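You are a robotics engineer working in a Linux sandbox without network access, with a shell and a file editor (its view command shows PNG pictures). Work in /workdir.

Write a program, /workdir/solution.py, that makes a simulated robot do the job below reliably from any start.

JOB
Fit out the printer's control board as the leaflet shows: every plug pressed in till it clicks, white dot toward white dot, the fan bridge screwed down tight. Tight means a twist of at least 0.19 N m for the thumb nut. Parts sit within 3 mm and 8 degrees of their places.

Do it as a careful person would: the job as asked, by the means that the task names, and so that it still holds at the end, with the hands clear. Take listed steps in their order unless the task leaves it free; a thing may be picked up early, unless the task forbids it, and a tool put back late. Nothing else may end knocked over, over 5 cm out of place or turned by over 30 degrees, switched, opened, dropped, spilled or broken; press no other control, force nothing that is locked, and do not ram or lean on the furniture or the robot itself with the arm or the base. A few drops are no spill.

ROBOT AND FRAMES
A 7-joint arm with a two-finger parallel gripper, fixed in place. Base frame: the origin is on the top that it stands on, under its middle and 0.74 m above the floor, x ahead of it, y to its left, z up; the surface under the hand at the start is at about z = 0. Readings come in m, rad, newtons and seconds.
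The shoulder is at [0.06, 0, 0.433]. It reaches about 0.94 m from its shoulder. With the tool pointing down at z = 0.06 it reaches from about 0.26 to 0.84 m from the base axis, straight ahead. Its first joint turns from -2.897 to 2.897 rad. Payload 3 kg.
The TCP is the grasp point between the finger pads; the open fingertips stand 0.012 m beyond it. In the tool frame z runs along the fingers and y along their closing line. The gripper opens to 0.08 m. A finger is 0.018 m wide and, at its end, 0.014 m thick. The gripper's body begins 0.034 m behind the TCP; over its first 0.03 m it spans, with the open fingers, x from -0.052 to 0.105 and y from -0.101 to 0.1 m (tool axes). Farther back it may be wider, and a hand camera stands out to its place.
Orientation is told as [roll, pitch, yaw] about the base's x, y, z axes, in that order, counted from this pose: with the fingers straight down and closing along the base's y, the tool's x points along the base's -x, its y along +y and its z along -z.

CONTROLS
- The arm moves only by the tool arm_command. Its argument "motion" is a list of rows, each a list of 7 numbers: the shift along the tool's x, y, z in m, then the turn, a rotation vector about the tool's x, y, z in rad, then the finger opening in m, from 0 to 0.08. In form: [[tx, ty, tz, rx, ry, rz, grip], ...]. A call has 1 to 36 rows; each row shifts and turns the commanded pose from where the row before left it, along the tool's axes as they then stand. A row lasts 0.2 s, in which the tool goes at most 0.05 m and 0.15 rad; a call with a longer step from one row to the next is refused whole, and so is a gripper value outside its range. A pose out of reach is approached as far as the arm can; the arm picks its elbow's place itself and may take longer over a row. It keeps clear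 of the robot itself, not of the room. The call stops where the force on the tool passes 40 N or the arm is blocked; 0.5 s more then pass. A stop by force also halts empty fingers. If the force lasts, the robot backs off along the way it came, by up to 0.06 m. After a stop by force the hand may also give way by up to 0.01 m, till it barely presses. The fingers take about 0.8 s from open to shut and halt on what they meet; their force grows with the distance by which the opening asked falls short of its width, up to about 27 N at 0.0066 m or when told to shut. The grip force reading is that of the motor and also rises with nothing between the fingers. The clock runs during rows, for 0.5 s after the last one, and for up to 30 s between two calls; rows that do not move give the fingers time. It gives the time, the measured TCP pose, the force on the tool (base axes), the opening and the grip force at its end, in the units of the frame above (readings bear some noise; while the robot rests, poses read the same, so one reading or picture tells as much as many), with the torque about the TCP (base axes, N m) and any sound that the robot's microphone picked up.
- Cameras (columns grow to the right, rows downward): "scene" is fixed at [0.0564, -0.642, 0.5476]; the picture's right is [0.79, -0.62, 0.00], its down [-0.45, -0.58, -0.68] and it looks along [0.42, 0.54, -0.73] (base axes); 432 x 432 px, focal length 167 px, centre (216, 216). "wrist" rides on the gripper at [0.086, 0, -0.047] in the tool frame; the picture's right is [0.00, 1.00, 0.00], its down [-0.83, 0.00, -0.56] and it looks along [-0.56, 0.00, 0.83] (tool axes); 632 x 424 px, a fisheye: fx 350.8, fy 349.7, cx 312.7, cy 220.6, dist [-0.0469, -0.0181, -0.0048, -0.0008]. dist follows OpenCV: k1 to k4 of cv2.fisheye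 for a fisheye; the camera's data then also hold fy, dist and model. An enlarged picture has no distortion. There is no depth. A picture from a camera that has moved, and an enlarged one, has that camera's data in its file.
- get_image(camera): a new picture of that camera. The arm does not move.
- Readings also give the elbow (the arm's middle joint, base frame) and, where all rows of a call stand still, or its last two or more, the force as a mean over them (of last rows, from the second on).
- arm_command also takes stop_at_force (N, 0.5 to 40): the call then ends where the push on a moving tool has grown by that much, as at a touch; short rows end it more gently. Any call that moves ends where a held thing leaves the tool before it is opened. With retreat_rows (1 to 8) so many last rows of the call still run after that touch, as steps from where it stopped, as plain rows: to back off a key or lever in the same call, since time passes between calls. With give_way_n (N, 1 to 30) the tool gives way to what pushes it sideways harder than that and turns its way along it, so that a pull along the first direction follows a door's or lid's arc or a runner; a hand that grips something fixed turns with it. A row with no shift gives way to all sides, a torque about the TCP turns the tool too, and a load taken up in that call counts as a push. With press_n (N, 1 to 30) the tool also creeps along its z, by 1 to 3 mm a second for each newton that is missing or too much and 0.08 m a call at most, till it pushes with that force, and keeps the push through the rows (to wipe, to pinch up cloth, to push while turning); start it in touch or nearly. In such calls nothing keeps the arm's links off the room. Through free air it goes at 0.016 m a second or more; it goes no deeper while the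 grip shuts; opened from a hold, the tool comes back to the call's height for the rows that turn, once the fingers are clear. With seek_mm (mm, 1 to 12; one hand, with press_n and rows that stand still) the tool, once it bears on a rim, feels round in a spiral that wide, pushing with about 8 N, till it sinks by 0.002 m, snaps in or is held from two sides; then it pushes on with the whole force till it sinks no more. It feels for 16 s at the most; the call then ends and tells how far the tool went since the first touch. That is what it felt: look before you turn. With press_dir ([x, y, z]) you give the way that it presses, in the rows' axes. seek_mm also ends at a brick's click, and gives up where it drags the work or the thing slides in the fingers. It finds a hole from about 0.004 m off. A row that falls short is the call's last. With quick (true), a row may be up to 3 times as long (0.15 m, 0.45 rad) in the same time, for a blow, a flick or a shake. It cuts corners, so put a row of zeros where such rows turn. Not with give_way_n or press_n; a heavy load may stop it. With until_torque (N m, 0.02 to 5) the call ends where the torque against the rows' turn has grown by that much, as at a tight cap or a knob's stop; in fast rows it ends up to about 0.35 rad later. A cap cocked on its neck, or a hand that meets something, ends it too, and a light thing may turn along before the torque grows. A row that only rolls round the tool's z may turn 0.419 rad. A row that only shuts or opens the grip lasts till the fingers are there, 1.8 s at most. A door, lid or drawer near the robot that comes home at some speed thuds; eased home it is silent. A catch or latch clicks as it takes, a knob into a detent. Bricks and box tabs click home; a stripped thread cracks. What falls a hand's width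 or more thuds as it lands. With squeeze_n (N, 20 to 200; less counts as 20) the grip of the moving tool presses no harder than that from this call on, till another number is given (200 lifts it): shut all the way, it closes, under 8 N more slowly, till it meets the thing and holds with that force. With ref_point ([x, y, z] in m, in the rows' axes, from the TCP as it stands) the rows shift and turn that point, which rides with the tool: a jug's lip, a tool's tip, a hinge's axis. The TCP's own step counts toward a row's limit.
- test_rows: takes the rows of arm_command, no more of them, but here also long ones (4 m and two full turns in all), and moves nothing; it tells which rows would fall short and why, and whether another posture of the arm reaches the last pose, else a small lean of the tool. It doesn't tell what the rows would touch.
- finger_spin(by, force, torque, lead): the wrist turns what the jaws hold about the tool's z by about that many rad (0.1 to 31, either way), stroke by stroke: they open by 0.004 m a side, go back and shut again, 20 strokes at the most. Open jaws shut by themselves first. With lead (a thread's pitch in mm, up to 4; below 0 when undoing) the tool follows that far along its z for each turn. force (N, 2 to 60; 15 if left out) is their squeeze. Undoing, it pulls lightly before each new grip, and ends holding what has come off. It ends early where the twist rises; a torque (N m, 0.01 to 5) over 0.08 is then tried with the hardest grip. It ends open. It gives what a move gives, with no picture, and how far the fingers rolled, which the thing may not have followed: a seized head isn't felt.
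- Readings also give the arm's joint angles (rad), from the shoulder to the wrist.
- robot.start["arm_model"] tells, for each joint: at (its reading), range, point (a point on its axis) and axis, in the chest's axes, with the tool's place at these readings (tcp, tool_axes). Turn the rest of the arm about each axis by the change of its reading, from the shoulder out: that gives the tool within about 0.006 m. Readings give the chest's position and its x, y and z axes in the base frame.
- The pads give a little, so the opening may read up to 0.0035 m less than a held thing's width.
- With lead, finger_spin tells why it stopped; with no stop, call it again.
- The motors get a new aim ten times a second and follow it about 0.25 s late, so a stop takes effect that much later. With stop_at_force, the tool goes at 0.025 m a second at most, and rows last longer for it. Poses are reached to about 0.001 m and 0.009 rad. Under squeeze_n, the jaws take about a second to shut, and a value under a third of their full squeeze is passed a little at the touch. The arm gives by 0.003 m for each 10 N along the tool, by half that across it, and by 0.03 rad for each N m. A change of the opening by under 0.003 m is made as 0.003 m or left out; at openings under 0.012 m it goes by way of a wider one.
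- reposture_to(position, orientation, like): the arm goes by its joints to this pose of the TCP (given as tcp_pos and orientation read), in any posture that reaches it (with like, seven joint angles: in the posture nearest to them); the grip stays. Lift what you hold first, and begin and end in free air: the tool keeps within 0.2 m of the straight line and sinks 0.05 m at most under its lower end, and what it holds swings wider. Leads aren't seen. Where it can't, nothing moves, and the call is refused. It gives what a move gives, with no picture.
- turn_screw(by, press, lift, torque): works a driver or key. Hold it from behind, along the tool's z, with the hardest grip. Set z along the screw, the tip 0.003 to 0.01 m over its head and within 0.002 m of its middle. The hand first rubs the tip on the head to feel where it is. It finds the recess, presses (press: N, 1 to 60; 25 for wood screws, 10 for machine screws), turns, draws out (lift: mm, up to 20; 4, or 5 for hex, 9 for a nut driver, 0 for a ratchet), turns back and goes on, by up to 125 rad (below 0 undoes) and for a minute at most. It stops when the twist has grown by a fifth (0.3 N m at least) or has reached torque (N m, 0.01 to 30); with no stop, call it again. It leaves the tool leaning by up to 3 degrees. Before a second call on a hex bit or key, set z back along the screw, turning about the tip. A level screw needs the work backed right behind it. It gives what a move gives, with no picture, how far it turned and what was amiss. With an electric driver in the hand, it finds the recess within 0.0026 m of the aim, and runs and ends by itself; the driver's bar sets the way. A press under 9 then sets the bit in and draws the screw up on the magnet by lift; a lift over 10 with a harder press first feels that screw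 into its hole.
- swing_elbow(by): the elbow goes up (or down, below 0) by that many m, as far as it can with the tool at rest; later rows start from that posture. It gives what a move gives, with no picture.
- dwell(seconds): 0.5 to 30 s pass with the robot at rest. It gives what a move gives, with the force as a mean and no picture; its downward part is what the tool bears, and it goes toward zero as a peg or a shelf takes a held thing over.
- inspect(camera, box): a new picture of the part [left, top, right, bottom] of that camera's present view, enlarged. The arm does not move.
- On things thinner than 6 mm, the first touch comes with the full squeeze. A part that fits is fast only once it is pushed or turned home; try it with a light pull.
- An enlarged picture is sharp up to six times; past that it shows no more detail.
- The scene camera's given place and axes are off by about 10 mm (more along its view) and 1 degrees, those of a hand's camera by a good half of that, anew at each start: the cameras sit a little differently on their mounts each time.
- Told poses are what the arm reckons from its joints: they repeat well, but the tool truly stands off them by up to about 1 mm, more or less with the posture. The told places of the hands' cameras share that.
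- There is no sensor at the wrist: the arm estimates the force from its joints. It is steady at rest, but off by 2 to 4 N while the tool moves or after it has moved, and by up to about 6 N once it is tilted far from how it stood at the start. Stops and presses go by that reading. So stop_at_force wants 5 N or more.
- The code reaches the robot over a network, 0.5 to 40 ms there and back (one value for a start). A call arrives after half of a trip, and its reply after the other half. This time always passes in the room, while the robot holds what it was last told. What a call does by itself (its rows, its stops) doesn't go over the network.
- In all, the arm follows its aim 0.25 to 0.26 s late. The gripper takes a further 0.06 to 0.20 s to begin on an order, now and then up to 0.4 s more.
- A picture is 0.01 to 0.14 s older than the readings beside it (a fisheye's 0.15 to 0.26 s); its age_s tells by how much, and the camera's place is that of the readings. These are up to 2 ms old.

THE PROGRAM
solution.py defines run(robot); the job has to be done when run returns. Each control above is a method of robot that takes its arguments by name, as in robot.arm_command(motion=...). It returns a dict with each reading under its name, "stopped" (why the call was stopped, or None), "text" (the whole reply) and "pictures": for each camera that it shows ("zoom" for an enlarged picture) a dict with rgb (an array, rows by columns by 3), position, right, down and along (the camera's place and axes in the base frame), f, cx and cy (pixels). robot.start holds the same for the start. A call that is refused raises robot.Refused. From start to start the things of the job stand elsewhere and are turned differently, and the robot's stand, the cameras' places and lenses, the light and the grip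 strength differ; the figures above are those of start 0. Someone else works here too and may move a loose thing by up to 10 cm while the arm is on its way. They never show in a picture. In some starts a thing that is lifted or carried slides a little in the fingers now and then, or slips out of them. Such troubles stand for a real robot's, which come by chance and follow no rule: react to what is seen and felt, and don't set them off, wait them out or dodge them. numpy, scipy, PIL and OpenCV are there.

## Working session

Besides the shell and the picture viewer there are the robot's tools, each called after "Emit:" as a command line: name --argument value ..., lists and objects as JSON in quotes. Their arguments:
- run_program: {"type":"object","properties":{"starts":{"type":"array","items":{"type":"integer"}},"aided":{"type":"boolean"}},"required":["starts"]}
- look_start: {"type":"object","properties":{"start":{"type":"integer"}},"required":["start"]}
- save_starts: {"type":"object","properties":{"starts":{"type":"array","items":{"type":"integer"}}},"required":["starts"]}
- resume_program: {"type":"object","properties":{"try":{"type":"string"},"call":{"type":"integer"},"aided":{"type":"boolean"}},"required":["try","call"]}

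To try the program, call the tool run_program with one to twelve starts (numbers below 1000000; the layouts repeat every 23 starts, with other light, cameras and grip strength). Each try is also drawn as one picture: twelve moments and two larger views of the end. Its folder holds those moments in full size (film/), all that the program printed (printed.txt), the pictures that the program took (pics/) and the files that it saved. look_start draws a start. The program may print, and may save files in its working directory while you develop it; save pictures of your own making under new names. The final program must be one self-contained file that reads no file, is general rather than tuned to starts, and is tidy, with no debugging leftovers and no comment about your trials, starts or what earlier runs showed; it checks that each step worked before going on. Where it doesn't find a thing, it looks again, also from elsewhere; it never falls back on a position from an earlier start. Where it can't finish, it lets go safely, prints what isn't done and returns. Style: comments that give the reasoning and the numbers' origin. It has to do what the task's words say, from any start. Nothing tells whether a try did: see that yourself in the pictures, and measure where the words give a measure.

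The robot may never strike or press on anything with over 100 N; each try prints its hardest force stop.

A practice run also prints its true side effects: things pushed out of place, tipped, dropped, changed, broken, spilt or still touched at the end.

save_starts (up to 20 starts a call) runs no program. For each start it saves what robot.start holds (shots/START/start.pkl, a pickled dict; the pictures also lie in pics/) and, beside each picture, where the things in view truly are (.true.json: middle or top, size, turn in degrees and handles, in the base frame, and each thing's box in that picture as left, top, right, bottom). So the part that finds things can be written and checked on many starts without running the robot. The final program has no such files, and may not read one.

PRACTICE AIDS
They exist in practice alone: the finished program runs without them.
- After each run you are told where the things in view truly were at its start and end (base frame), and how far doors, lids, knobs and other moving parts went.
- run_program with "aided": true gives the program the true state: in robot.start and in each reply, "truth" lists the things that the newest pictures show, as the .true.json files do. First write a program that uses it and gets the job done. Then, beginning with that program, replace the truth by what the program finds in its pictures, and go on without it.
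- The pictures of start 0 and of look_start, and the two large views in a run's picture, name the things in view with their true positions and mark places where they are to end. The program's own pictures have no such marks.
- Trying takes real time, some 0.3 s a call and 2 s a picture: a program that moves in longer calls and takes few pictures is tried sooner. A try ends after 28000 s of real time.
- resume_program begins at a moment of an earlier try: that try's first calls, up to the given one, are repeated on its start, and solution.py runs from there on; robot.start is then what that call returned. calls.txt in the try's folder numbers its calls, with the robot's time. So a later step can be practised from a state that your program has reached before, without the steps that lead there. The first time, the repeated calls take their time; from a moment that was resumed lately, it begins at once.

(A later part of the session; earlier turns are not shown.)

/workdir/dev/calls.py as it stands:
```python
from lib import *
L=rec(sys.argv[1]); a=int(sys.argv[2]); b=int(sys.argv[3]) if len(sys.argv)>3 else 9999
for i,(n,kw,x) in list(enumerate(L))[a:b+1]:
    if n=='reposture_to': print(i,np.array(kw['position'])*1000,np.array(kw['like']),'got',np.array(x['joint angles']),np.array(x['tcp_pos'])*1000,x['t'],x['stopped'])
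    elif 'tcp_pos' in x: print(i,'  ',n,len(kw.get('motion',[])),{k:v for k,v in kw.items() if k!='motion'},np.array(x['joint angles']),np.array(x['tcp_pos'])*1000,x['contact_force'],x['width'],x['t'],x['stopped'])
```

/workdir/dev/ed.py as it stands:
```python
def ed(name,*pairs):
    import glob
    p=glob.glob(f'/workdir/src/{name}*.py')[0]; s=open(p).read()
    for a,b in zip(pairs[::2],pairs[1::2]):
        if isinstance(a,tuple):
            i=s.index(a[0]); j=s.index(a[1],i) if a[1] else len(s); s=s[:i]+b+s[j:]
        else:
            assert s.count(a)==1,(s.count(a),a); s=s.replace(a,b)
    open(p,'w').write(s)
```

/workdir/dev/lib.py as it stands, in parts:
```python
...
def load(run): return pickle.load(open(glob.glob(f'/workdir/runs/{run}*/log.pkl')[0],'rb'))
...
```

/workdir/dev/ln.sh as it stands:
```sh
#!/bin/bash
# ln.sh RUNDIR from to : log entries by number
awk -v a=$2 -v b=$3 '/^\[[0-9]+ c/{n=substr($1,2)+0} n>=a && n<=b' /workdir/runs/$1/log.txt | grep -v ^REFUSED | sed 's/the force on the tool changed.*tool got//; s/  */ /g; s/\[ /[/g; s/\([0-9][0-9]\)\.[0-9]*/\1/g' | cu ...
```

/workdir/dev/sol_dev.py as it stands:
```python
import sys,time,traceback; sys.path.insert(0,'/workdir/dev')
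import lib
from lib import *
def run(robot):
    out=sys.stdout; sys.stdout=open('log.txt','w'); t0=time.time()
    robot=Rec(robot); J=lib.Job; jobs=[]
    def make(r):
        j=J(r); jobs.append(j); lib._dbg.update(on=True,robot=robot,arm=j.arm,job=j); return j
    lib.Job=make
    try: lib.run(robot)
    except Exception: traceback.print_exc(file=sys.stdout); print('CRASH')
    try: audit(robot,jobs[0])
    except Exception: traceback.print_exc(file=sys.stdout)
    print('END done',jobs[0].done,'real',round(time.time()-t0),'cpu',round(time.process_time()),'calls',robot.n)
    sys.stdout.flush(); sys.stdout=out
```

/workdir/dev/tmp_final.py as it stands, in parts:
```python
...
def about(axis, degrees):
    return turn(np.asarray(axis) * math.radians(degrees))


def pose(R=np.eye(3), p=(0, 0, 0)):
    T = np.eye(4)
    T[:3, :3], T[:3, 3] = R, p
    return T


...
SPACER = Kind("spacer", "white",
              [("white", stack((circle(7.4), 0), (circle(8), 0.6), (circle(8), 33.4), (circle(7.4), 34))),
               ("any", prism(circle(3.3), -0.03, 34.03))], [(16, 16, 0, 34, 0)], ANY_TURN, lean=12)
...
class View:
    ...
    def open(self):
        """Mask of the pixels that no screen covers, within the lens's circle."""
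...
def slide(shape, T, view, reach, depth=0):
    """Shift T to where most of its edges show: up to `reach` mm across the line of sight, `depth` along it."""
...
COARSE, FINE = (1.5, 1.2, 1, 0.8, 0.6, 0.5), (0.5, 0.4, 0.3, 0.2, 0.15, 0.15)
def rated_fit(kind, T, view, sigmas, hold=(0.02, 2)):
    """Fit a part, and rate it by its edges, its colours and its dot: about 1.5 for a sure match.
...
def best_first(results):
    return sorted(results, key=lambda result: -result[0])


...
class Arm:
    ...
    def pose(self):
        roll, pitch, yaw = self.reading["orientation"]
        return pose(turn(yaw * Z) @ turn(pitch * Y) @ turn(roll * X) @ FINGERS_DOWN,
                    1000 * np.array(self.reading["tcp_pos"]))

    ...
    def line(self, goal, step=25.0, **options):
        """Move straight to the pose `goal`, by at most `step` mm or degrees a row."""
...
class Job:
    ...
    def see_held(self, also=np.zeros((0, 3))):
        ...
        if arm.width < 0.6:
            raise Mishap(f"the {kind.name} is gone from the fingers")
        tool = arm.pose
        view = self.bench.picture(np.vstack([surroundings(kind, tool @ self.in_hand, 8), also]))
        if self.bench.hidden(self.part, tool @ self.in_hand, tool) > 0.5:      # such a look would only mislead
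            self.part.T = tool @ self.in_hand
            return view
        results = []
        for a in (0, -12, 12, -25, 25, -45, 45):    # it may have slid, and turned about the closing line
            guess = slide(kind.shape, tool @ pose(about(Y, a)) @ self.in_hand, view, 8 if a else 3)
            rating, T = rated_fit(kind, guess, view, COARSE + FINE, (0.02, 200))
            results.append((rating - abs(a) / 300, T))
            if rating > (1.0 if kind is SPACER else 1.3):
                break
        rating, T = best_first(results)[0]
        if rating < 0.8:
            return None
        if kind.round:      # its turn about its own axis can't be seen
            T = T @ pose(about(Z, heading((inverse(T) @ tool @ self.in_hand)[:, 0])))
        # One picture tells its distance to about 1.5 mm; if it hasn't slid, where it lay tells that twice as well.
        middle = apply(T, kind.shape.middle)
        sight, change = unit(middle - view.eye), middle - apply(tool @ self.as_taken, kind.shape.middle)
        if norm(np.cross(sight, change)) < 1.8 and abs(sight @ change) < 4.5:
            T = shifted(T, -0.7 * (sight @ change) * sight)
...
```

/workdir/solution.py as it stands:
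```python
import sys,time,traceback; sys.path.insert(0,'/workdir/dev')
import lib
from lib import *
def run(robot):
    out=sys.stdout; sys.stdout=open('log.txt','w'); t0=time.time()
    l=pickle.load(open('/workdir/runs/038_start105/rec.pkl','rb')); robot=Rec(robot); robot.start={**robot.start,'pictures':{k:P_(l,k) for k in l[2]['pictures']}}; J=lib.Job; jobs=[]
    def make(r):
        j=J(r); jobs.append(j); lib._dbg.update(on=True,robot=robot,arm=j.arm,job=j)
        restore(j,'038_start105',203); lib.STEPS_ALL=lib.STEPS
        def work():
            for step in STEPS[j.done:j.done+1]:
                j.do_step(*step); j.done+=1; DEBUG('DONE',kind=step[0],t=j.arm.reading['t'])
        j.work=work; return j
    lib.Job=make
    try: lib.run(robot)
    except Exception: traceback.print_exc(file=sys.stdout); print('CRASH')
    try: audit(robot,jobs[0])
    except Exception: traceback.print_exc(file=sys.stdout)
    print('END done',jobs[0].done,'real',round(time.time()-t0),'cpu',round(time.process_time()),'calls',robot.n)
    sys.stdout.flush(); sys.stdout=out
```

```bash
cd /workdir/dev; python - <<'E'
from ed import ed
ed('pa', ('''        for a in (0, -12, 12, -25''', '''                break
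        rating, T = best_first(results)'''), '''        # It may have slid, and turned about the closing line. That turn hardly shows, so it needs good proof.
        for a, slid in itertools.product((0, -13, 13, -26, 26, -45, 45), (0, 8)):
            guess = slide(kind.shape, tool @ pose(about(Y, a), slid * Z) @ self.in_hand, view, 8 if a or slid else 3)
            rating, T = rated_fit(kind, guess, view, COARSE + FINE, (0.02, 200))
            results.append((rating - 0.05 * math.sqrt(abs(a)) - 0.01 * slid, T))
            if results[-1][0] > (1.0 if kind is SPACER else 1.3):
''')
E
cd ..; python dev/build.py final dev/tmp_final.py && python dev/lint.py dev/tmp_final.py; W=200 dev/ln.sh 038_start31 273 279; W=200 dev/ln.sh 038_start37 312 318;  W=200 dev/ln.sh 038_start106 216 226; cd dev; python calls.py 038_start106 110 114 | cut -c1-220
```

```text
2355 lines
unused {'run', '__init__'}
score undefined {'frame', 'tests', 'views'}
look_at unused {'camera'}
[273 c466] refit red fuse [599 -147 2.8] up [-1. 0. -0.01] ratings=[1.66 1.66] dot=0 change=[-0.97 -0.68 0.08 0.38 -0.28 0.36] settle=0.0
[274 c466] plan red fuse purpose=lay cost=11 lean=0 width=19 opening=35 tcp=[-11 0. 9.5] up=[0.01 0. -1. ] d=[2.07 179 ]
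[275 c470] refit red fuse [599 -147 3.3] up [-1. -0. 0.] ratings=[1.74 1.74] dot=0 change=[0.27 -0.22 0.48 -0.41 0.47 -0.38] settle=-0.67
[276 c470] plan red fuse purpose=lay cost=11 lean=0 width=19 opening=35 tcp=[-11 0. 9.5] up=[-0. -0. -1.] d=[0.32 0.74]
[277 c473] grip off=[-0.17 -0.04 0.15] width=0.0 want=19 force=[0.4 0. 1.3] ff=31
[278 c474] MISHAP text=the fingers missed the red fuse at=[599 -148 14 ] t=690
gone red fuse [599 -148 2.65]
[279 c478] scan blobs=['red [655 -202] 243', 'white [440 142] 144', 'white [491 -108] 265', 'white [392 -115] 141', 'white [491 -286] 199', 'black [238 -50] 130']
[312 c530] DONE red fuse t=773
[313 c530] plan yellow fuse purpose=lay cost=16 lean=7 width=19 opening=25 tcp=[10 0. 22 ] up=[-0.04 -0.21 -0.98] d=[377 91]
[314 c533] refit yellow fuse [344 -246 2.3] up [0.99 0.13 0.11] ratings=[1.43 1.43] dot=0 change=[0.85 0.61 -0.5 12 6.08 -2.01] settle=1.55
[315 c533] plan yellow fuse purpose=lay cost=14 lean=0 width=19 opening=29 tcp=[13 0. 10] up=[-0.01 -0.13 -0.99] d=[9.34 4.91]
[316 c536] grip off=[0.88 -0.28 0.11] width=0.0 want=19 force=[2. 1.1 1.7] ff=21
[317 c537] MISHAP text=the fingers missed the yellow fuse at=[346 -244 17 ] t=785
[318 c541] scan blobs=['yellow [335 -259] 76', 'white [417 -14] 339']
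[216 c358] plan green plug purpose=stand cost=6.02 lean=2 width=15 opening=31 tcp=[-9.11 -0.05 22] up=[0.78 -0.01 -0.62] d=[338 52]
[217 c362] refit green plug [263 -62 15] up [-1. 0. -0.01] ratings=[1.73 1.73] dot=0 change=[-3.18 -1.35 1.38 0.67 0.59 0.12] settle=-1.4
[218 c362] plan green plug purpose=stand cost=5.87 lean=2 width=15 opening=31 tcp=[-8.48 -0.05 21] up=[0.78 0. -0.62] d=[3.89 0.93]
[219 c365] grip off=[-0.22 0.56 -0.35] width=0.0 want=15 force=[0.5 0.8 -1.5] ff=19
[220 c366] MISHAP text=the fingers missed the green plug at=[271 -56 21] t=521
[221 c370] scan blobs=['green [276 -129] 322', 'white [509 168] 252', 'white [378 41] 150', 'white [559 137] 118']
[222 c371] examine green plug [275 -128 14] up [1. -0. -0.] ratings=[1.54]
[223 c371] plan green plug purpose=stand cost=6.53 lean=1 width=15 opening=31 tcp=[-10 -0.05 18 ] up=[-0.59 -0. -0.8 ] d=[163 105 ]
[224 c375] refit green plug [270 -60 9.3] up [0.99 -0.07 0.12] ratings=[0.13 0.15] dot=0 change=[22 -0.58 -5.82 -28 -169 -2.95] settle=4.83
[225 c375] MISHAP text=the green plug isn't where it was at=[269 -58 86] t=533
[226 c380] scan blobs=['white [500 157] 377', 'white [379 41] 163', 'white [560 137] 121']
111    arm_command 1 {} [ 0.53  0.8   0.12  1.89 -0.18  0.47 -0.96] [548.6 374.8  83.1] [0.0, 1.0, 0.5] 0.0133 137.4 None
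112    arm_command 23 {'stop_at_force': 7.0} [ 0.55  0.96  0.09  1.79 -0.2   0.4  -0.95] [548.5 374.2  15.8] [-1.1, 0.1, -1.1] 0.0133 142.7 stopped in row 23: the force on the tool passed its limit at 40 N (the readings 
113    arm_command 1 {} [ 0.55  0.96  0.09  1.79 -0.2   0.4  -0.95] [548.5 374.1  15.6] [-1.1, 0.7, -0.7] 0.0292 143.6 None
114    arm_command 6 {} [ 0.52  0.81  0.12  1.88 -0.2   0.47 -0.96] [548.2 374.1  79.5] [0.1, 0.0, -0.6] 0.0292 145.3 None
```

```bash
cd /workdir; python dev/build.py final && cp solution.py dev/final_v2.py
```

```text
2355 lines
```

Emit:
run_program --starts '[112,113,114,115,116,117,118,119,120,121,122,123]'

```text
start 112: the program ran to its end; ended at 1575 s after 996 calls; force stops 0; side effects: none; picture: runs/040_start112/film.png
truly, at the start (base frame, m): fan bridge middle [0.55, 0.282, 0.007], turned 180.0 degrees; white spacer middle [0.519, 0.353, 0.017], turned -41.0 degrees; white spacer middle [0.369, 0.044, 0.017], turned -54.0 degrees; blue motor driver middle [0.694, 0.183, 0.008], turned -103.0 degrees; blue motor driver middle [0.72, 0.07, 0.008], turned -110.0 degrees; blue motor driver middle [0.721, 0.314, 0.008], turned -56.0 degrees; blue motor driver middle [0.57, 0.049, 0.008], turned 136.0 degrees; gold motor driver middle [0.804, 0.042, 0.008], turned 129.0 degrees; green terminal plug middle [0.351, 0.398, 0.008], turned 27.0 degrees; green terminal plug middle [0.176, 0.186, 0.008], turned -153.0 degrees; green terminal plug middle [0.282, 0.378, 0.008], turned 103.0 degrees; red fuse middle [0.308, 0.075, 0.003], turned 58.0 degrees; yellow fuse middle [0.453, 0.372, 0.003], turned -27.0 degrees; orange relay middle [0.698, 0.134, 0.009], turned -9.0 degrees; wireless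 module middle [0.22, 0.181, 0.026], turned -172.0 degrees; teal firmware stick middle [0.234, 0.254, 0.027], turned -172.0 degrees
truly, at the end (base frame, m): fan bridge middle [0.551, 0.115, 0.052], turned 180.0 degrees; white spacer middle [0.454, 0.115, 0.028], turned -34.0 degrees; green terminal plug middle [0.642, 0.19, 0.022], turned 180.0 degrees; green terminal plug middle [0.59, 0.19, 0.023], turned 180.0 degrees; green terminal plug middle [0.616, 0.19, 0.022], turned -180.0 degrees; red fuse middle [0.562, 0.19, 0.021], turned 180.0 degrees; yellow fuse middle [0.54, 0.19, 0.021], turned -180.0 degrees; orange relay middle [0.512, 0.19, 0.023], turned -180.0 degrees; wireless module middle [0.482, 0.19, 0.031], turned -179.0 degrees; teal firmware stick middle [0.455, 0.19, 0.032], turned 180.0 degrees; thumb nut middle [0.454, 0.115, 0.056], turned 157.0 degrees; thumb nut middle [0.646, 0.115, 0.056], turned 136.0 degrees; plug holder middle [0.284, 0.225, 0.006], turned -172.0 degrees; leaflet middle [0.508, -0.141, 0.133], turned 180.0 degrees; driver holder middle [0.81, 0.18, 0.006], turned 180.0 degrees

start 113: the program ran to its end; ended at 1507 s after 987 calls; force stops 0; side effects: none; picture: runs/040_start113/film.png
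truly, at the start (base frame, m): fan bridge middle [0.1, -0.452, 0.007], turned -93.0 degrees; white spacer middle [0.399, -0.094, 0.017], turned -131.0 degrees; blue motor driver middle [0.396, -0.307, 0.008], turned -59.0 degrees; blue motor driver middle [0.13, -0.289, 0.008], turned 56.0 degrees; gold motor driver middle [0.203, -0.273, 0.008], turned -99.0 degrees; green terminal plug middle [0.029, -0.759, 0.008], turned 12.0 degrees; green terminal plug middle [0.28, -0.66, 0.014], turned 97.0 degrees; red fuse middle [0.166, -0.456, 0.007], turned 1.0 degrees; yellow fuse middle [0.323, -0.669, 0.003], turned -17.0 degrees; orange relay middle [0.362, -0.403, 0.009], turned -94.0 degrees; wireless module middle [0.24, -0.82, 0.026], turned -98.0 degrees; thumb nut middle [-0.024, -0.471, 0.007], turned -27.0 degrees; leaflet middle [0.536, -0.423, 0.133], turned -92.0 degrees; driver holder middle [0.226, -0.16, 0.006], turned -86.0 degrees
truly, at the end (base frame, m): fan bridge middle [0.285, -0.45, 0.052], turned -90.0 degrees; white spacer middle [0.285, -0.546, 0.028], turned -169.0 degrees; green terminal plug middle [0.21, -0.384, 0.022], turned -90.0 degrees; green terminal plug middle [0.21, -0.41, 0.022], turned -90.0 degrees; green terminal plug middle [0.21, -0.358, 0.022], turned -90.0 degrees; red fuse middle [0.21, -0.438, 0.021], turned -90.0 degrees; yellow fuse middle [0.21, -0.46, 0.021], turned -89.0 degrees; orange relay middle [0.21, -0.488, 0.023], turned -90.0 degrees; wireless module middle [0.21, -0.518, 0.031], turned -90.0 degrees; teal firmware stick middle [0.21, -0.544, 0.032], turned -90.0 degrees; thumb nut middle [0.285, -0.546, 0.056], turned -7.0 degrees; plug holder middle [0.215, -0.746, 0.006], turned -98.0 degrees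; leaflet middle [0.536, -0.423, 0.133], turned -92.0 degrees; driver holder middle [0.226, -0.16, 0.006], turned -86.0 degrees

start 114: the program ran to its end; ended at 1421 s after 903 calls; force stops 1, the hardest at 40 N; side effects: none; picture: runs/040_start114/film.png
truly, at the start (base frame, m): fan bridge middle [0.5, 0.068, 0.007], turned 0.0 degrees; white spacer middle [0.299, 0.035, 0.017], turned 30.0 degrees; white spacer middle [0.76, -0.072, 0.017], turned 72.0 degrees; blue motor driver middle [0.42, 0.305, 0.008], turned 78.0 degrees; blue motor driver middle [0.364, -0.05, 0.008], turned -25.0 degrees; blue motor driver middle [0.301, -0.037, 0.008], turned 165.0 degrees; blue motor driver middle [0.311, 0.301, 0.008], turned 17.0 degrees; gold motor driver middle [0.382, 0.116, 0.012], turned -49.0 degrees; green terminal plug middle [0.883, 0.0, 0.008], turned -1.0 degrees; green terminal plug middle [0.778, 0.1, 0.014], turned -136.0 degrees; green terminal plug middle [0.712, 0.252, 0.008], turned -23.0 degrees; red fuse middle [0.6, 0.002, 0.003], turned 86.0 degrees; yellow fuse middle [0.586, 0.105, 0.005], turned -90.0 degrees; orange relay middle [0.538, 0.104, 0.011], turned -97.0 degrees; wireless module middle [0.822, 0.133, 0.026], turned 2.0 degrees; teal firmware stick middle [0.8, 0.062, 0.027], turned 2.0 degrees
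truly, at the end (base frame, m): fan bridge middle [0.499, 0.235, 0.052], turned 0.0 degrees; white spacer middle [0.596, 0.235, 0.028], turned 90.0 degrees; green terminal plug middle [0.46, 0.16, 0.022], turned 0.0 degrees; green terminal plug middle [0.434, 0.16, 0.022], turned 0.0 degrees; green terminal plug middle [0.408, 0.16, 0.022], turned 0.0 degrees; red fuse middle [0.488, 0.16, 0.021], turned 180.0 degrees; yellow fuse middle [0.51, 0.16, 0.021], turned 0.0 degrees; orange relay middle [0.538, 0.16, 0.023], turned 0.0 degrees; wireless module middle [0.569, 0.16, 0.031], turned 0.0 degrees; teal firmware stick middle [0.595, 0.16, 0.032], turned 0.0 degrees; thumb nut middle [0.596, 0.235, 0.056], turned 41.0 degrees; plug holder middle [0.754, 0.095, 0.006], turned 3.0 degrees; leaflet middle [0.407, 0.471, 0.133], turned 13.0 degrees; driver holder middle [0.24, 0.17, 0.006], turned 0.0 degrees

start 115: the program ran to its end; ended at 1391 s after 864 calls; force stops 0; side effects: none; picture: runs/040_start115/film.png
truly, at the start (base frame, m): fan bridge middle [0.331, -0.376, 0.007], turned -45.0 degrees; white spacer middle [0.411, -0.045, 0.017], turned -120.0 degrees; white spacer middle [0.495, -0.465, 0.017], turned 52.0 degrees; blue motor driver middle [0.222, -0.271, 0.008], turned 120.0 degrees; blue motor driver middle [0.339, -0.178, 0.011], turned 153.0 degrees; blue motor driver middle [0.293, -0.046, 0.008], turned -70.0 degrees; blue motor driver middle [0.171, -0.203, 0.014], turned -59.0 degrees; gold motor driver middle [0.371, -0.142, 0.009], turned 135.0 degrees; green terminal plug middle [0.233, -0.466, 0.008], turned 148.0 degrees; green terminal plug middle [0.577, -0.649, 0.008], turned -82.0 degrees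; green terminal plug middle [0.288, -0.58, 0.008], turned -158.0 degrees; red fuse middle [0.477, -0.518, 0.003], turned -81.0 degrees; yellow fuse middle [0.536, -0.25, 0.003], turned 57.0 degrees; orange relay middle [0.245, 0.028, 0.009], turned 149.0 degrees; wireless module middle [0.694, -0.477, 0.026], turned -50.0 degrees; teal firmware stick middle [0.625, -0.502, 0.027], turned -50.0 degrees
truly, at the end (base frame, m): fan bridge middle [0.449, -0.258, 0.052], turned -45.0 degrees; white spacer middle [0.517, -0.326, 0.028], turned 79.0 degrees; green terminal plug middle [0.331, -0.246, 0.022], turned -45.0 degrees; green terminal plug middle [0.368, -0.283, 0.022], turned -45.0 degrees; green terminal plug middle [0.35, -0.264, 0.022], turned -45.0 degrees; red fuse middle [0.388, -0.303, 0.021], turned -46.0 degrees; yellow fuse middle [0.403, -0.318, 0.021], turned -45.0 degrees; orange relay middle [0.423, -0.338, 0.023], turned -45.0 degrees; wireless module middle [0.444, -0.359, 0.031], turned -45.0 degrees; teal firmware stick middle [0.463, -0.378, 0.032], turned -45.0 degrees; thumb nut middle [0.517, -0.326, 0.056], turned -166.0 degrees; thumb nut middle [0.381, -0.19, 0.056], turned -145.0 degrees; plug holder middle [0.623, -0.445, 0.006], turned -50.0 degrees; leaflet middle [0.667, -0.155, 0.133], turned -34.0 degrees; driver holder middle [0.157, -0.161, 0.006], turned -48.0 degrees

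start 116: the program ran to its end; ended at 1824 s after 1171 calls; force stops 0; side effects: none; picture: runs/040_start116/film.png
truly, at the start (base frame, m): fan bridge middle [0.419, 0.085, 0.007], turned -90.0 degrees; white spacer middle [0.277, 0.374, 0.017], turned 114.0 degrees; white spacer middle [0.575, 0.07, 0.017], turned -114.0 degrees; blue motor driver middle [0.347, 0.141, 0.008], turned 29.0 degrees; blue motor driver middle [0.599, 0.171, 0.008], turned 90.0 degrees; blue motor driver middle [0.371, 0.244, 0.012], turned -118.0 degrees; blue motor driver middle [0.264, 0.083, 0.008], turned 19.0 degrees; gold motor driver middle [0.299, 0.434, 0.008], turned 26.0 degrees; green terminal plug middle [0.665, 0.106, 0.008], turned -43.0 degrees; green terminal plug middle [0.856, 0.16, 0.008], turned -34.0 degrees; green terminal plug middle [0.552, 0.133, 0.008], turned -113.0 degrees; red fuse middle [0.494, 0.104, 0.003], turned 40.0 degrees; yellow fuse middle [0.745, 0.271, 0.009], turned 29.0 degrees; orange relay middle [0.34, 0.505, 0.009], turned -98.0 degrees; wireless module middle [0.831, 0.3, 0.026], turned 2.0 degrees; teal firmware stick middle [0.808, 0.23, 0.027], turned 2.0 degrees
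truly, at the end (base frame, m): fan bridge middle [0.499, 0.335, 0.053], turned 0.0 degrees; white spacer middle [0.596, 0.335, 0.028], turned -101.0 degrees; green terminal plug middle [0.434, 0.26, 0.022], turned 0.0 degrees; green terminal plug middle [0.46, 0.26, 0.022], turned 0.0 degrees; green terminal plug middle [0.408, 0.26, 0.022], turned 1.0 degrees; red fuse middle [0.488, 0.26, 0.021], turned -1.0 degrees; yellow fuse middle [0.51, 0.26, 0.021], turned 0.0 degrees; orange relay middle [0.538, 0.26, 0.023], turned 0.0 degrees; wireless module middle [0.568, 0.26, 0.031], turned 0.0 degrees; teal firmware stick middle [0.594, 0.26, 0.032], turned 0.0 degrees; thumb nut middle [0.596, 0.335, 0.056], turned 173.0 degrees; leaflet middle [0.626, 0.546, 0.133], turned -11.0 degrees; plug holder middle [0.754, 0.306, 0.006], turned -29.0 degrees; driver holder middle [0.24, 0.27, 0.006], turned 0.0 degrees

start 117: the program ran to its end; ended at 1456 s after 897 calls; force stops 0; side effects: none; picture: runs/040_start117/film.png
truly, at the start (base frame, m): fan bridge middle [0.366, -0.27, 0.007], turned -45.0 degrees; white spacer middle [0.452, -0.383, 0.017], turned -154.0 degrees; white spacer middle [0.628, -0.174, 0.017], turned 142.0 degrees; blue motor driver middle [0.378, 0.074, 0.008], turned -59.0 degrees; blue motor driver middle [0.377, -0.372, 0.008], turned 80.0 degrees; blue motor driver middle [0.5, -0.047, 0.008], turned -106.0 degrees; blue motor driver middle [0.218, -0.122, 0.008], turned 165.0 degrees; gold motor driver middle [0.3, -0.364, 0.008], turned -95.0 degrees; green terminal plug middle [0.632, -0.239, 0.008], turned -46.0 degrees; green terminal plug middle [0.471, -0.423, 0.008], turned -123.0 degrees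; green terminal plug middle [0.729, -0.245, 0.008], turned 79.0 degrees; red fuse middle [0.706, -0.468, 0.005], turned -87.0 degrees; yellow fuse middle [0.513, -0.386, 0.003], turned -148.0 degrees; orange relay middle [0.168, -0.138, 0.009], turned 21.0 degrees; wireless module middle [0.713, -0.414, 0.026], turned -46.0 degrees; teal firmware stick middle [0.645, -0.444, 0.027], turned -46.0 degrees
truly, at the end (base frame, m): fan bridge middle [0.484, -0.151, 0.053], turned -45.0 degrees; white spacer middle [0.552, -0.22, 0.028], turned -146.0 degrees; green terminal plug middle [0.366, -0.14, 0.022], turned -45.0 degrees; green terminal plug middle [0.385, -0.158, 0.022], turned -45.0 degrees; green terminal plug middle [0.403, -0.177, 0.022], turned -45.0 degrees; red fuse middle [0.423, -0.196, 0.021], turned -47.0 degrees; yellow fuse middle [0.439, -0.212, 0.021], turned -46.0 degrees; orange relay middle [0.458, -0.232, 0.023], turned -45.0 degrees; wireless module middle [0.48, -0.254, 0.031], turned -45.0 degrees; teal firmware stick middle [0.498, -0.272, 0.032], turned -45.0 degrees; thumb nut middle [0.552, -0.22, 0.056], turned 136.0 degrees; thumb nut middle [0.417, -0.084, 0.057], turned -75.0 degrees; plug holder middle [0.639, -0.387, 0.006], turned -46.0 degrees; leaflet middle [0.557, 0.106, 0.133], turned -47.0 degrees; driver holder middle [0.255, -0.014, 0.006], turned -45.0 degrees

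start 118: the program ran to its end; ended at 1250 s after 799 calls; force stops 0; side effects: none; picture: runs/040_start118/film.png
truly, at the start (base frame, m): fan bridge middle [0.383, 0.151, 0.007], turned 3.0 degrees; white spacer middle [0.395, 0.092, 0.017], turned 43.0 degrees; white spacer middle [0.517, 0.418, 0.017], turned 123.0 degrees; blue motor driver middle [0.368, 0.383, 0.012], turned 175.0 degrees; blue motor driver middle [0.348, 0.058, 0.008], turned -81.0 degrees; blue motor driver middle [0.239, 0.401, 0.008], turned 105.0 degrees; blue motor driver middle [0.148, 0.414, 0.008], turned -130.0 degrees; gold motor driver middle [0.274, 0.321, 0.012], turned -93.0 degrees; green terminal plug middle [0.546, 0.017, 0.008], turned 0.0 degrees; green terminal plug middle [0.521, 0.378, 0.012], turned 17.0 degrees; green terminal plug middle [0.62, 0.323, 0.014], turned 139.0 degrees; red fuse middle [0.566, 0.269, 0.009], turned -174.0 degrees; yellow fuse middle [0.785, 0.244, 0.003], turned -28.0 degrees; orange relay middle [0.285, 0.064, 0.009], turned 125.0 degrees; wireless module middle [0.73, 0.305, 0.026], turned 0.0 degrees; teal firmware stick middle [0.705, 0.235, 0.027], turned 0.0 degrees
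truly, at the end (base frame, m): fan bridge middle [0.399, 0.335, 0.053], turned 0.0 degrees; blue motor driver middle [0.336, 0.335, 0.023], turned 0.0 degrees; blue motor driver middle [0.368, 0.335, 0.023], turned 0.0 degrees; blue motor driver middle [0.4, 0.335, 0.023], turned 0.0 degrees; green terminal plug middle [0.36, 0.26, 0.022], turned 0.0 degrees; green terminal plug middle [0.308, 0.26, 0.022], turned 0.0 degrees; green terminal plug middle [0.334, 0.26, 0.022], turned 0.0 degrees; red fuse middle [0.388, 0.26, 0.021], turned 0.0 degrees; yellow fuse middle [0.41, 0.26, 0.021], turned -1.0 degrees; orange relay middle [0.438, 0.26, 0.023], turned 0.0 degrees; wireless module middle [0.47, 0.26, 0.031], turned 0.0 degrees; teal firmware stick middle [0.495, 0.26, 0.032], turned 0.0 degrees; thumb nut middle [0.304, 0.335, 0.057], turned -59.0 degrees; thumb nut middle [0.496, 0.335, 0.057], turned 4.0 degrees; plug holder middle [0.66, 0.27, 0.006], turned 0.0 degrees; leaflet middle [0.496, 0.577, 0.133], turned -3.0 degrees

start 119: the program ran to its end; ended at 1342 s after 826 calls; force stops 0; side effects: none; picture: runs/040_start119/film.png
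truly, at the start (base frame, m): fan bridge middle [0.405, -0.234, 0.007], turned -45.0 degrees; white spacer middle [0.242, -0.07, 0.017], turned 125.0 degrees; white spacer middle [0.626, -0.411, 0.017], turned 58.0 degrees; blue motor driver middle [0.408, 0.109, 0.008], turned -177.0 degrees; blue motor driver middle [0.519, 0.007, 0.008], turned 7.0 degrees; blue motor driver middle [0.281, -0.301, 0.008], turned -85.0 degrees; blue motor driver middle [0.471, 0.074, 0.008], turned 38.0 degrees; gold motor driver middle [0.192, -0.128, 0.008], turned 132.0 degrees; green terminal plug middle [0.348, -0.36, 0.008], turned -157.0 degrees; green terminal plug middle [0.503, -0.566, 0.008], turned 26.0 degrees; green terminal plug middle [0.571, -0.355, 0.008], turned 22.0 degrees; red fuse middle [0.668, -0.463, 0.003], turned -159.0 degrees; yellow fuse middle [0.543, -0.313, 0.003], turned 46.0 degrees; orange relay middle [0.379, 0.066, 0.009], turned -48.0 degrees; wireless module middle [0.781, -0.365, 0.026], turned -44.0 degrees; teal firmware stick middle [0.714, -0.398, 0.027], turned -44.0 degrees
truly, at the end (base frame, m): fan bridge middle [0.52, -0.117, 0.052], turned -45.0 degrees; white spacer middle [0.588, -0.185, 0.028], turned 64.0 degrees; green terminal plug middle [0.402, -0.105, 0.022], turned -45.0 degrees; green terminal plug middle [0.439, -0.141, 0.022], turned -45.0 degrees; green terminal plug middle [0.42, -0.123, 0.022], turned -44.0 degrees; red fuse middle [0.458, -0.161, 0.021], turned -46.0 degrees; yellow fuse middle [0.474, -0.177, 0.021], turned -45.0 degrees; orange relay middle [0.494, -0.196, 0.023], turned -45.0 degrees; wireless module middle [0.515, -0.218, 0.031], turned -45.0 degrees; teal firmware stick middle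 [0.533, -0.236, 0.032], turned -45.0 degrees; thumb nut middle [0.588, -0.184, 0.056], turned -96.0 degrees; leaflet middle [0.759, -0.004, 0.133], turned -39.0 degrees; plug holder middle [0.706, -0.341, 0.006], turned -44.0 degrees; driver holder middle [0.29, 0.021, 0.006], turned -45.0 degrees

start 120: the program ran to its end; ended at 455 s after 260 calls; force stops 0; side effects: none; picture: runs/040_start120/film.png
truly, at the start (base frame, m): fan bridge middle [0.472, 0.305, 0.007], turned -135.0 degrees; white spacer middle [0.531, 0.483, 0.017], turned -27.0 degrees; white spacer middle [0.249, 0.09, 0.017], turned -50.0 degrees; blue motor driver middle [0.633, 0.537, 0.008], turned -23.0 degrees; blue motor driver middle [0.476, 0.421, 0.008], turned 92.0 degrees; blue motor driver middle [0.786, 0.328, 0.008], turned -75.0 degrees; blue motor driver middle [0.554, 0.338, 0.009], turned 142.0 degrees; gold motor driver middle [0.579, 0.419, 0.008], turned -45.0 degrees; green terminal plug middle [0.335, -0.127, 0.008], turned -16.0 degrees; green terminal plug middle [0.457, -0.037, 0.008], turned 168.0 degrees; green terminal plug middle [0.233, -0.072, 0.008], turned -171.0 degrees; red fuse middle [0.349, 0.274, 0.003], turned 80.0 degrees; yellow fuse middle [0.402, 0.17, 0.003], turned 146.0 degrees; orange relay middle [0.359, 0.339, 0.009], turned 145.0 degrees; wireless module middle [0.336, -0.025, 0.026], turned -135.0 degrees; teal firmware stick middle [0.304, 0.042, 0.027], turned -135.0 degrees
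truly, at the end (base frame, m): fan bridge middle [0.472, 0.306, 0.007], turned -135.0 degrees; white spacer middle [0.531, 0.483, 0.017], turned -27.0 degrees; white spacer middle [0.249, 0.09, 0.017], turned -50.0 degrees; blue motor driver middle [0.878, 0.361, 0.008], turned -85.0 degrees; blue motor driver middle [0.636, 0.233, 0.023], turned -135.0 degrees; gold motor driver middle [0.579, 0.419, 0.008], turned -45.0 degrees; green terminal plug middle [0.233, -0.072, 0.008], turned -171.0 degrees; orange relay middle [0.359, 0.339, 0.009], turned 145.0 degrees; teal firmware stick middle [0.304, 0.042, 0.027], turned -135.0 degrees; thumb nut middle [0.739, 0.21, 0.007], turned 132.0 degrees; driver holder middle [0.728, 0.417, 0.006], turned -135.0 degrees; leaflet middle [0.805, 0.053, 0.133], turned -126.0 degrees
Not finished, as there is no way to take the blue driver. Not fitted: blue driver, gold driver, green plug, green plug, green plug, red fuse, yellow fuse, relay, wireless module, firmware stick, spacer, spacer, fan bridge, thumb nut, thumb nut

start 121: the program ran to its end; ended at 1359 s after 869 calls; force stops 0; side effects: none; picture: runs/040_start121/film.png
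truly, at the start (base frame, m): fan bridge middle [0.344, 0.092, 0.007], turned -86.0 degrees; white spacer middle [0.467, 0.103, 0.017], turned -8.0 degrees; white spacer middle [0.603, 0.391, 0.017], turned -34.0 degrees; blue motor driver middle [0.191, 0.387, 0.008], turned 134.0 degrees; blue motor driver middle [-0.014, 0.324, 0.008], turned 161.0 degrees; blue motor driver middle [0.08, 0.368, 0.008], turned 177.0 degrees; blue motor driver middle [0.24, 0.159, 0.008], turned 148.0 degrees; gold motor driver middle [0.265, 0.238, 0.011], turned 144.0 degrees; green terminal plug middle [0.809, 0.186, 0.008], turned -10.0 degrees; green terminal plug middle [0.517, 0.159, 0.008], turned -170.0 degrees; green terminal plug middle [0.681, 0.157, 0.008], turned -86.0 degrees; red fuse middle [0.366, 0.385, 0.007], turned -84.0 degrees; yellow fuse middle [0.596, 0.116, 0.003], turned -119.0 degrees; orange relay middle [0.254, 0.316, 0.009], turned -174.0 degrees; wireless module middle [0.726, 0.297, 0.026], turned -5.0 degrees; teal firmware stick middle [0.696, 0.229, 0.027], turned -5.0 degrees
truly, at the end (base frame, m): fan bridge middle [0.401, 0.335, 0.052], turned 0.0 degrees; blue motor driver middle [0.336, 0.335, 0.023], turned 0.0 degrees; blue motor driver middle [0.4, 0.335, 0.023], turned 0.0 degrees; blue motor driver middle [0.368, 0.335, 0.023], turned 0.0 degrees; green terminal plug middle [0.36, 0.26, 0.022], turned 0.0 degrees; green terminal plug middle [0.308, 0.26, 0.022], turned 1.0 degrees; green terminal plug middle [0.334, 0.26, 0.022], turned 0.0 degrees; red fuse middle [0.388, 0.26, 0.021], turned -1.0 degrees; yellow fuse middle [0.41, 0.26, 0.021], turned 0.0 degrees; orange relay middle [0.438, 0.26, 0.023], turned 0.0 degrees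; wireless module middle [0.469, 0.26, 0.031], turned 0.0 degrees; teal firmware stick middle [0.494, 0.26, 0.032], turned 0.0 degrees; thumb nut middle [0.304, 0.335, 0.056], turned -22.0 degrees; thumb nut middle [0.496, 0.335, 0.056], turned -17.0 degrees; plug holder middle [0.653, 0.267, 0.006], turned -5.0 degrees; leaflet middle [0.403, 0.569, 0.133], turned 13.0 degrees

start 122: the program ran to its end; ended at 1552 s after 957 calls; force stops 0; side effects: none; picture: runs/040_start122/film.png
truly, at the start (base frame, m): fan bridge middle [0.0, -0.4, 0.007], turned 2.0 degrees; white spacer middle [0.358, -0.192, 0.017], turned -14.0 degrees; white spacer middle [0.176, -0.657, 0.017], turned -147.0 degrees; blue motor driver middle [0.203, -0.256, 0.015], turned -142.0 degrees; blue motor driver middle [0.077, -0.236, 0.008], turned 103.0 degrees; blue motor driver middle [0.331, -0.286, 0.008], turned -165.0 degrees; blue motor driver middle [0.138, -0.259, 0.014], turned 99.0 degrees; gold motor driver middle [0.347, -0.374, 0.009], turned -32.0 degrees; green terminal plug middle [0.345, -0.566, 0.009], turned 0.0 degrees; green terminal plug middle [0.303, -0.788, 0.014], turned -29.0 degrees; red fuse middle [0.193, -0.618, 0.003], turned 179.0 degrees; yellow fuse middle [0.075, -0.601, 0.003], turned 35.0 degrees; orange relay middle [0.264, -0.213, 0.012], turned -3.0 degrees; wireless module middle [0.355, -0.774, 0.026], turned -81.0 degrees; teal firmware stick middle [0.282, -0.761, 0.027], turned -81.0 degrees; thumb nut middle [0.113, -0.329, 0.007], turned -153.0 degrees
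truly, at the end (base frame, m): fan bridge middle [0.285, -0.449, 0.052], turned 90.0 degrees; blue motor driver middle [0.285, -0.482, 0.023], turned -90.0 degrees; blue motor driver middle [0.285, -0.45, 0.023], turned -90.0 degrees; gold motor driver middle [0.285, -0.514, 0.023], turned -90.0 degrees; green terminal plug middle [0.21, -0.358, 0.022], turned -90.0 degrees; green terminal plug middle [0.21, -0.41, 0.022], turned -89.0 degrees; green terminal plug middle [0.21, -0.384, 0.022], turned -90.0 degrees; red fuse middle [0.21, -0.438, 0.021], turned -91.0 degrees; yellow fuse middle [0.21, -0.46, 0.022], turned -91.0 degrees; orange relay middle [0.21, -0.488, 0.023], turned -90.0 degrees; wireless module middle [0.21, -0.518, 0.031], turned -90.0 degrees; teal firmware stick middle [0.21, -0.544, 0.032], turned -90.0 degrees; thumb nut middle [0.285, -0.354, 0.056], turned -179.0 degrees; thumb nut middle [0.285, -0.546, 0.056], turned -100.0 degrees; plug holder middle [0.309, -0.711, 0.006], turned -81.0 degrees; leaflet middle [0.51, -0.333, 0.133], turned -85.0 degrees

start 123: the program ran to its end; ended at 1430 s after 886 calls; force stops 0; side effects: none; picture: runs/040_start123/film.png
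truly, at the start (base frame, m): fan bridge middle [0.394, -0.485, 0.007], turned 141.0 degrees; white spacer middle [0.368, 0.008, 0.017], turned -55.0 degrees; white spacer middle [0.832, -0.349, 0.017], turned 90.0 degrees; blue motor driver middle [0.51, -0.041, 0.008], turned 118.0 degrees; blue motor driver middle [0.274, -0.216, 0.008], turned -105.0 degrees; blue motor driver middle [0.39, 0.092, 0.008], turned -148.0 degrees; blue motor driver middle [0.473, 0.006, 0.008], turned -35.0 degrees; gold motor driver middle [0.15, -0.137, 0.008], turned -134.0 degrees; green terminal plug middle [0.498, -0.351, 0.008], turned 138.0 degrees; green terminal plug middle [0.679, -0.237, 0.008], turned 55.0 degrees; green terminal plug middle [0.692, -0.174, 0.008], turned -116.0 degrees; red fuse middle [0.598, -0.147, 0.003], turned 77.0 degrees; yellow fuse middle [0.381, -0.288, 0.003], turned 28.0 degrees; orange relay middle [0.253, -0.268, 0.009], turned 157.0 degrees; wireless module middle [0.667, -0.437, 0.026], turned -42.0 degrees; teal firmware stick middle [0.602, -0.473, 0.027], turned -42.0 degrees
truly, at the end (base frame, m): fan bridge middle [0.484, -0.152, 0.052], turned 135.0 degrees; white spacer middle [0.553, -0.22, 0.028], turned -106.0 degrees; blue motor driver middle [0.507, -0.175, 0.023], turned -45.0 degrees; green terminal plug middle [0.366, -0.14, 0.022], turned -45.0 degrees; green terminal plug middle [0.385, -0.158, 0.022], turned -45.0 degrees; green terminal plug middle [0.403, -0.177, 0.022], turned -45.0 degrees; red fuse middle [0.423, -0.197, 0.021], turned -46.0 degrees; yellow fuse middle [0.439, -0.212, 0.021], turned -45.0 degrees; orange relay middle [0.458, -0.232, 0.023], turned -45.0 degrees; wireless module middle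 [0.48, -0.254, 0.031], turned -45.0 degrees; teal firmware stick middle [0.498, -0.271, 0.032], turned -45.0 degrees; thumb nut middle [0.417, -0.084, 0.056], turned 139.0 degrees; thumb nut middle [0.552, -0.22, 0.056], turned -176.0 degrees; plug holder middle [0.592, -0.417, 0.006], turned -42.0 degrees; leaflet middle [0.653, 0.066, 0.133], turned -43.0 degrees; driver holder middle [0.255, -0.014, 0.006], turned -45.0 degrees
```

```bash
cd /workdir; grep -n "get_image" runs/040_start120/calls.txt | tr '\n' ' '; cd dev; python - <<'E'
import glob,json
d='/workdir/runs/040_start120'; P=sorted([p for p in glob.glob(d+'/pics/*.png') if '/000_' not in p],key=lambda p:int(p.split('/')[-1].split('_')[0]))
C=[l.split() for l in open(d+'/calls.txt') if l.split()[-1] in('inspect','get_image')]
for p,c in list(zip(P,C))[30:]:
    j=json.load(open(p[:-4]+'.json')); print(p.split('/')[-1][:-4],'c'+c[0],c[1],[round(1000*x) for x in j['position']],end='; ')
E
```

```text
3:3 3.7 s get_image 20:20 27.0 s get_image 36:36 41.0 s get_image 75:75 88.2 s get_image 134:134 178.3 s get_image 251:251 386.6 s get_image 256:256 420.8 s get_image 053_zoom c46 44.7 [371, 105, 450]; 055_zoom c48 47.7 [541, 346, 177]; 067_zoom c57 61.3 [332, 367, 91]; 077_zoom c65 73.7 [353, 368, 127]; 089_wrist c75 88.2 [538, 316, 330]; 090_zoom c76 88.3 [538, 316, 330]; 093_zoom c78 90.6 [573, 357, 175]; 104_zoom c87 104.7 [334, 404, 76]; 115_zoom c96 118.9 [357, 395, 127]; 126_zoom c105 135.4 [696, 292, 139]; 130_zoom c108 138.9 [694, 292, 99]; 132_zoom c110 139.9 [694, 292, 93]; 140_zoom c117 149.8 [695, 292, 127]; 145_zoom c121 154.4 [806, 221, 121]; 147_zoom c123 158.4 [852, 340, 152]; 160_wrist c134 178.3 [785, 328, 330]; 161_zoom c135 178.4 [785, 328, 330]; 164_zoom c138 182.9 [374, 421, 74]; 171_zoom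 c144 193.9 [469, 533, 85]; 180_zoom c152 208.2 [464, 432, 193]; 189_zoom c160 220.7 [510, 349, 127]; 199_zoom c169 234.3 [672, 269, 138]; 203_zoom c172 237.8 [672, 270, 98]; 205_zoom c174 238.8 [671, 270, 92]; 212_zoom c181 248.4 [672, 270, 127]; 216_zoom c184 254.2 [676, 596, 159]; 219_zoom c187 261.6 [593, 446, 89]; 229_zoom c196 275.1 [546, 376, 111]; 238_zoom c204 289.3 [453, 394, 182]; 248_zoom c213 304.5 [472, 486, 76]; 257_zoom c221 317.1 [469, 466, 127]; 267_zoom c230 331.5 [528, 126, 140]; 270_zoom c233 335.1 [528, 126, 98]; 272_zoom c235 336.1 [528, 128, 92]; 279_zoom c242 345.8 [528, 126, 127]; 284_zoom c246 379.8 [808, 240, 108]; 289_wrist c251 386.6 [878, 359, 330]; 292_zoom c253 418.2 [876, 358, 177]; 295_wrist c256 420.8 [878, 359, 330]; 298_zoom c258 452.9 [878, 358, 178]; 
```

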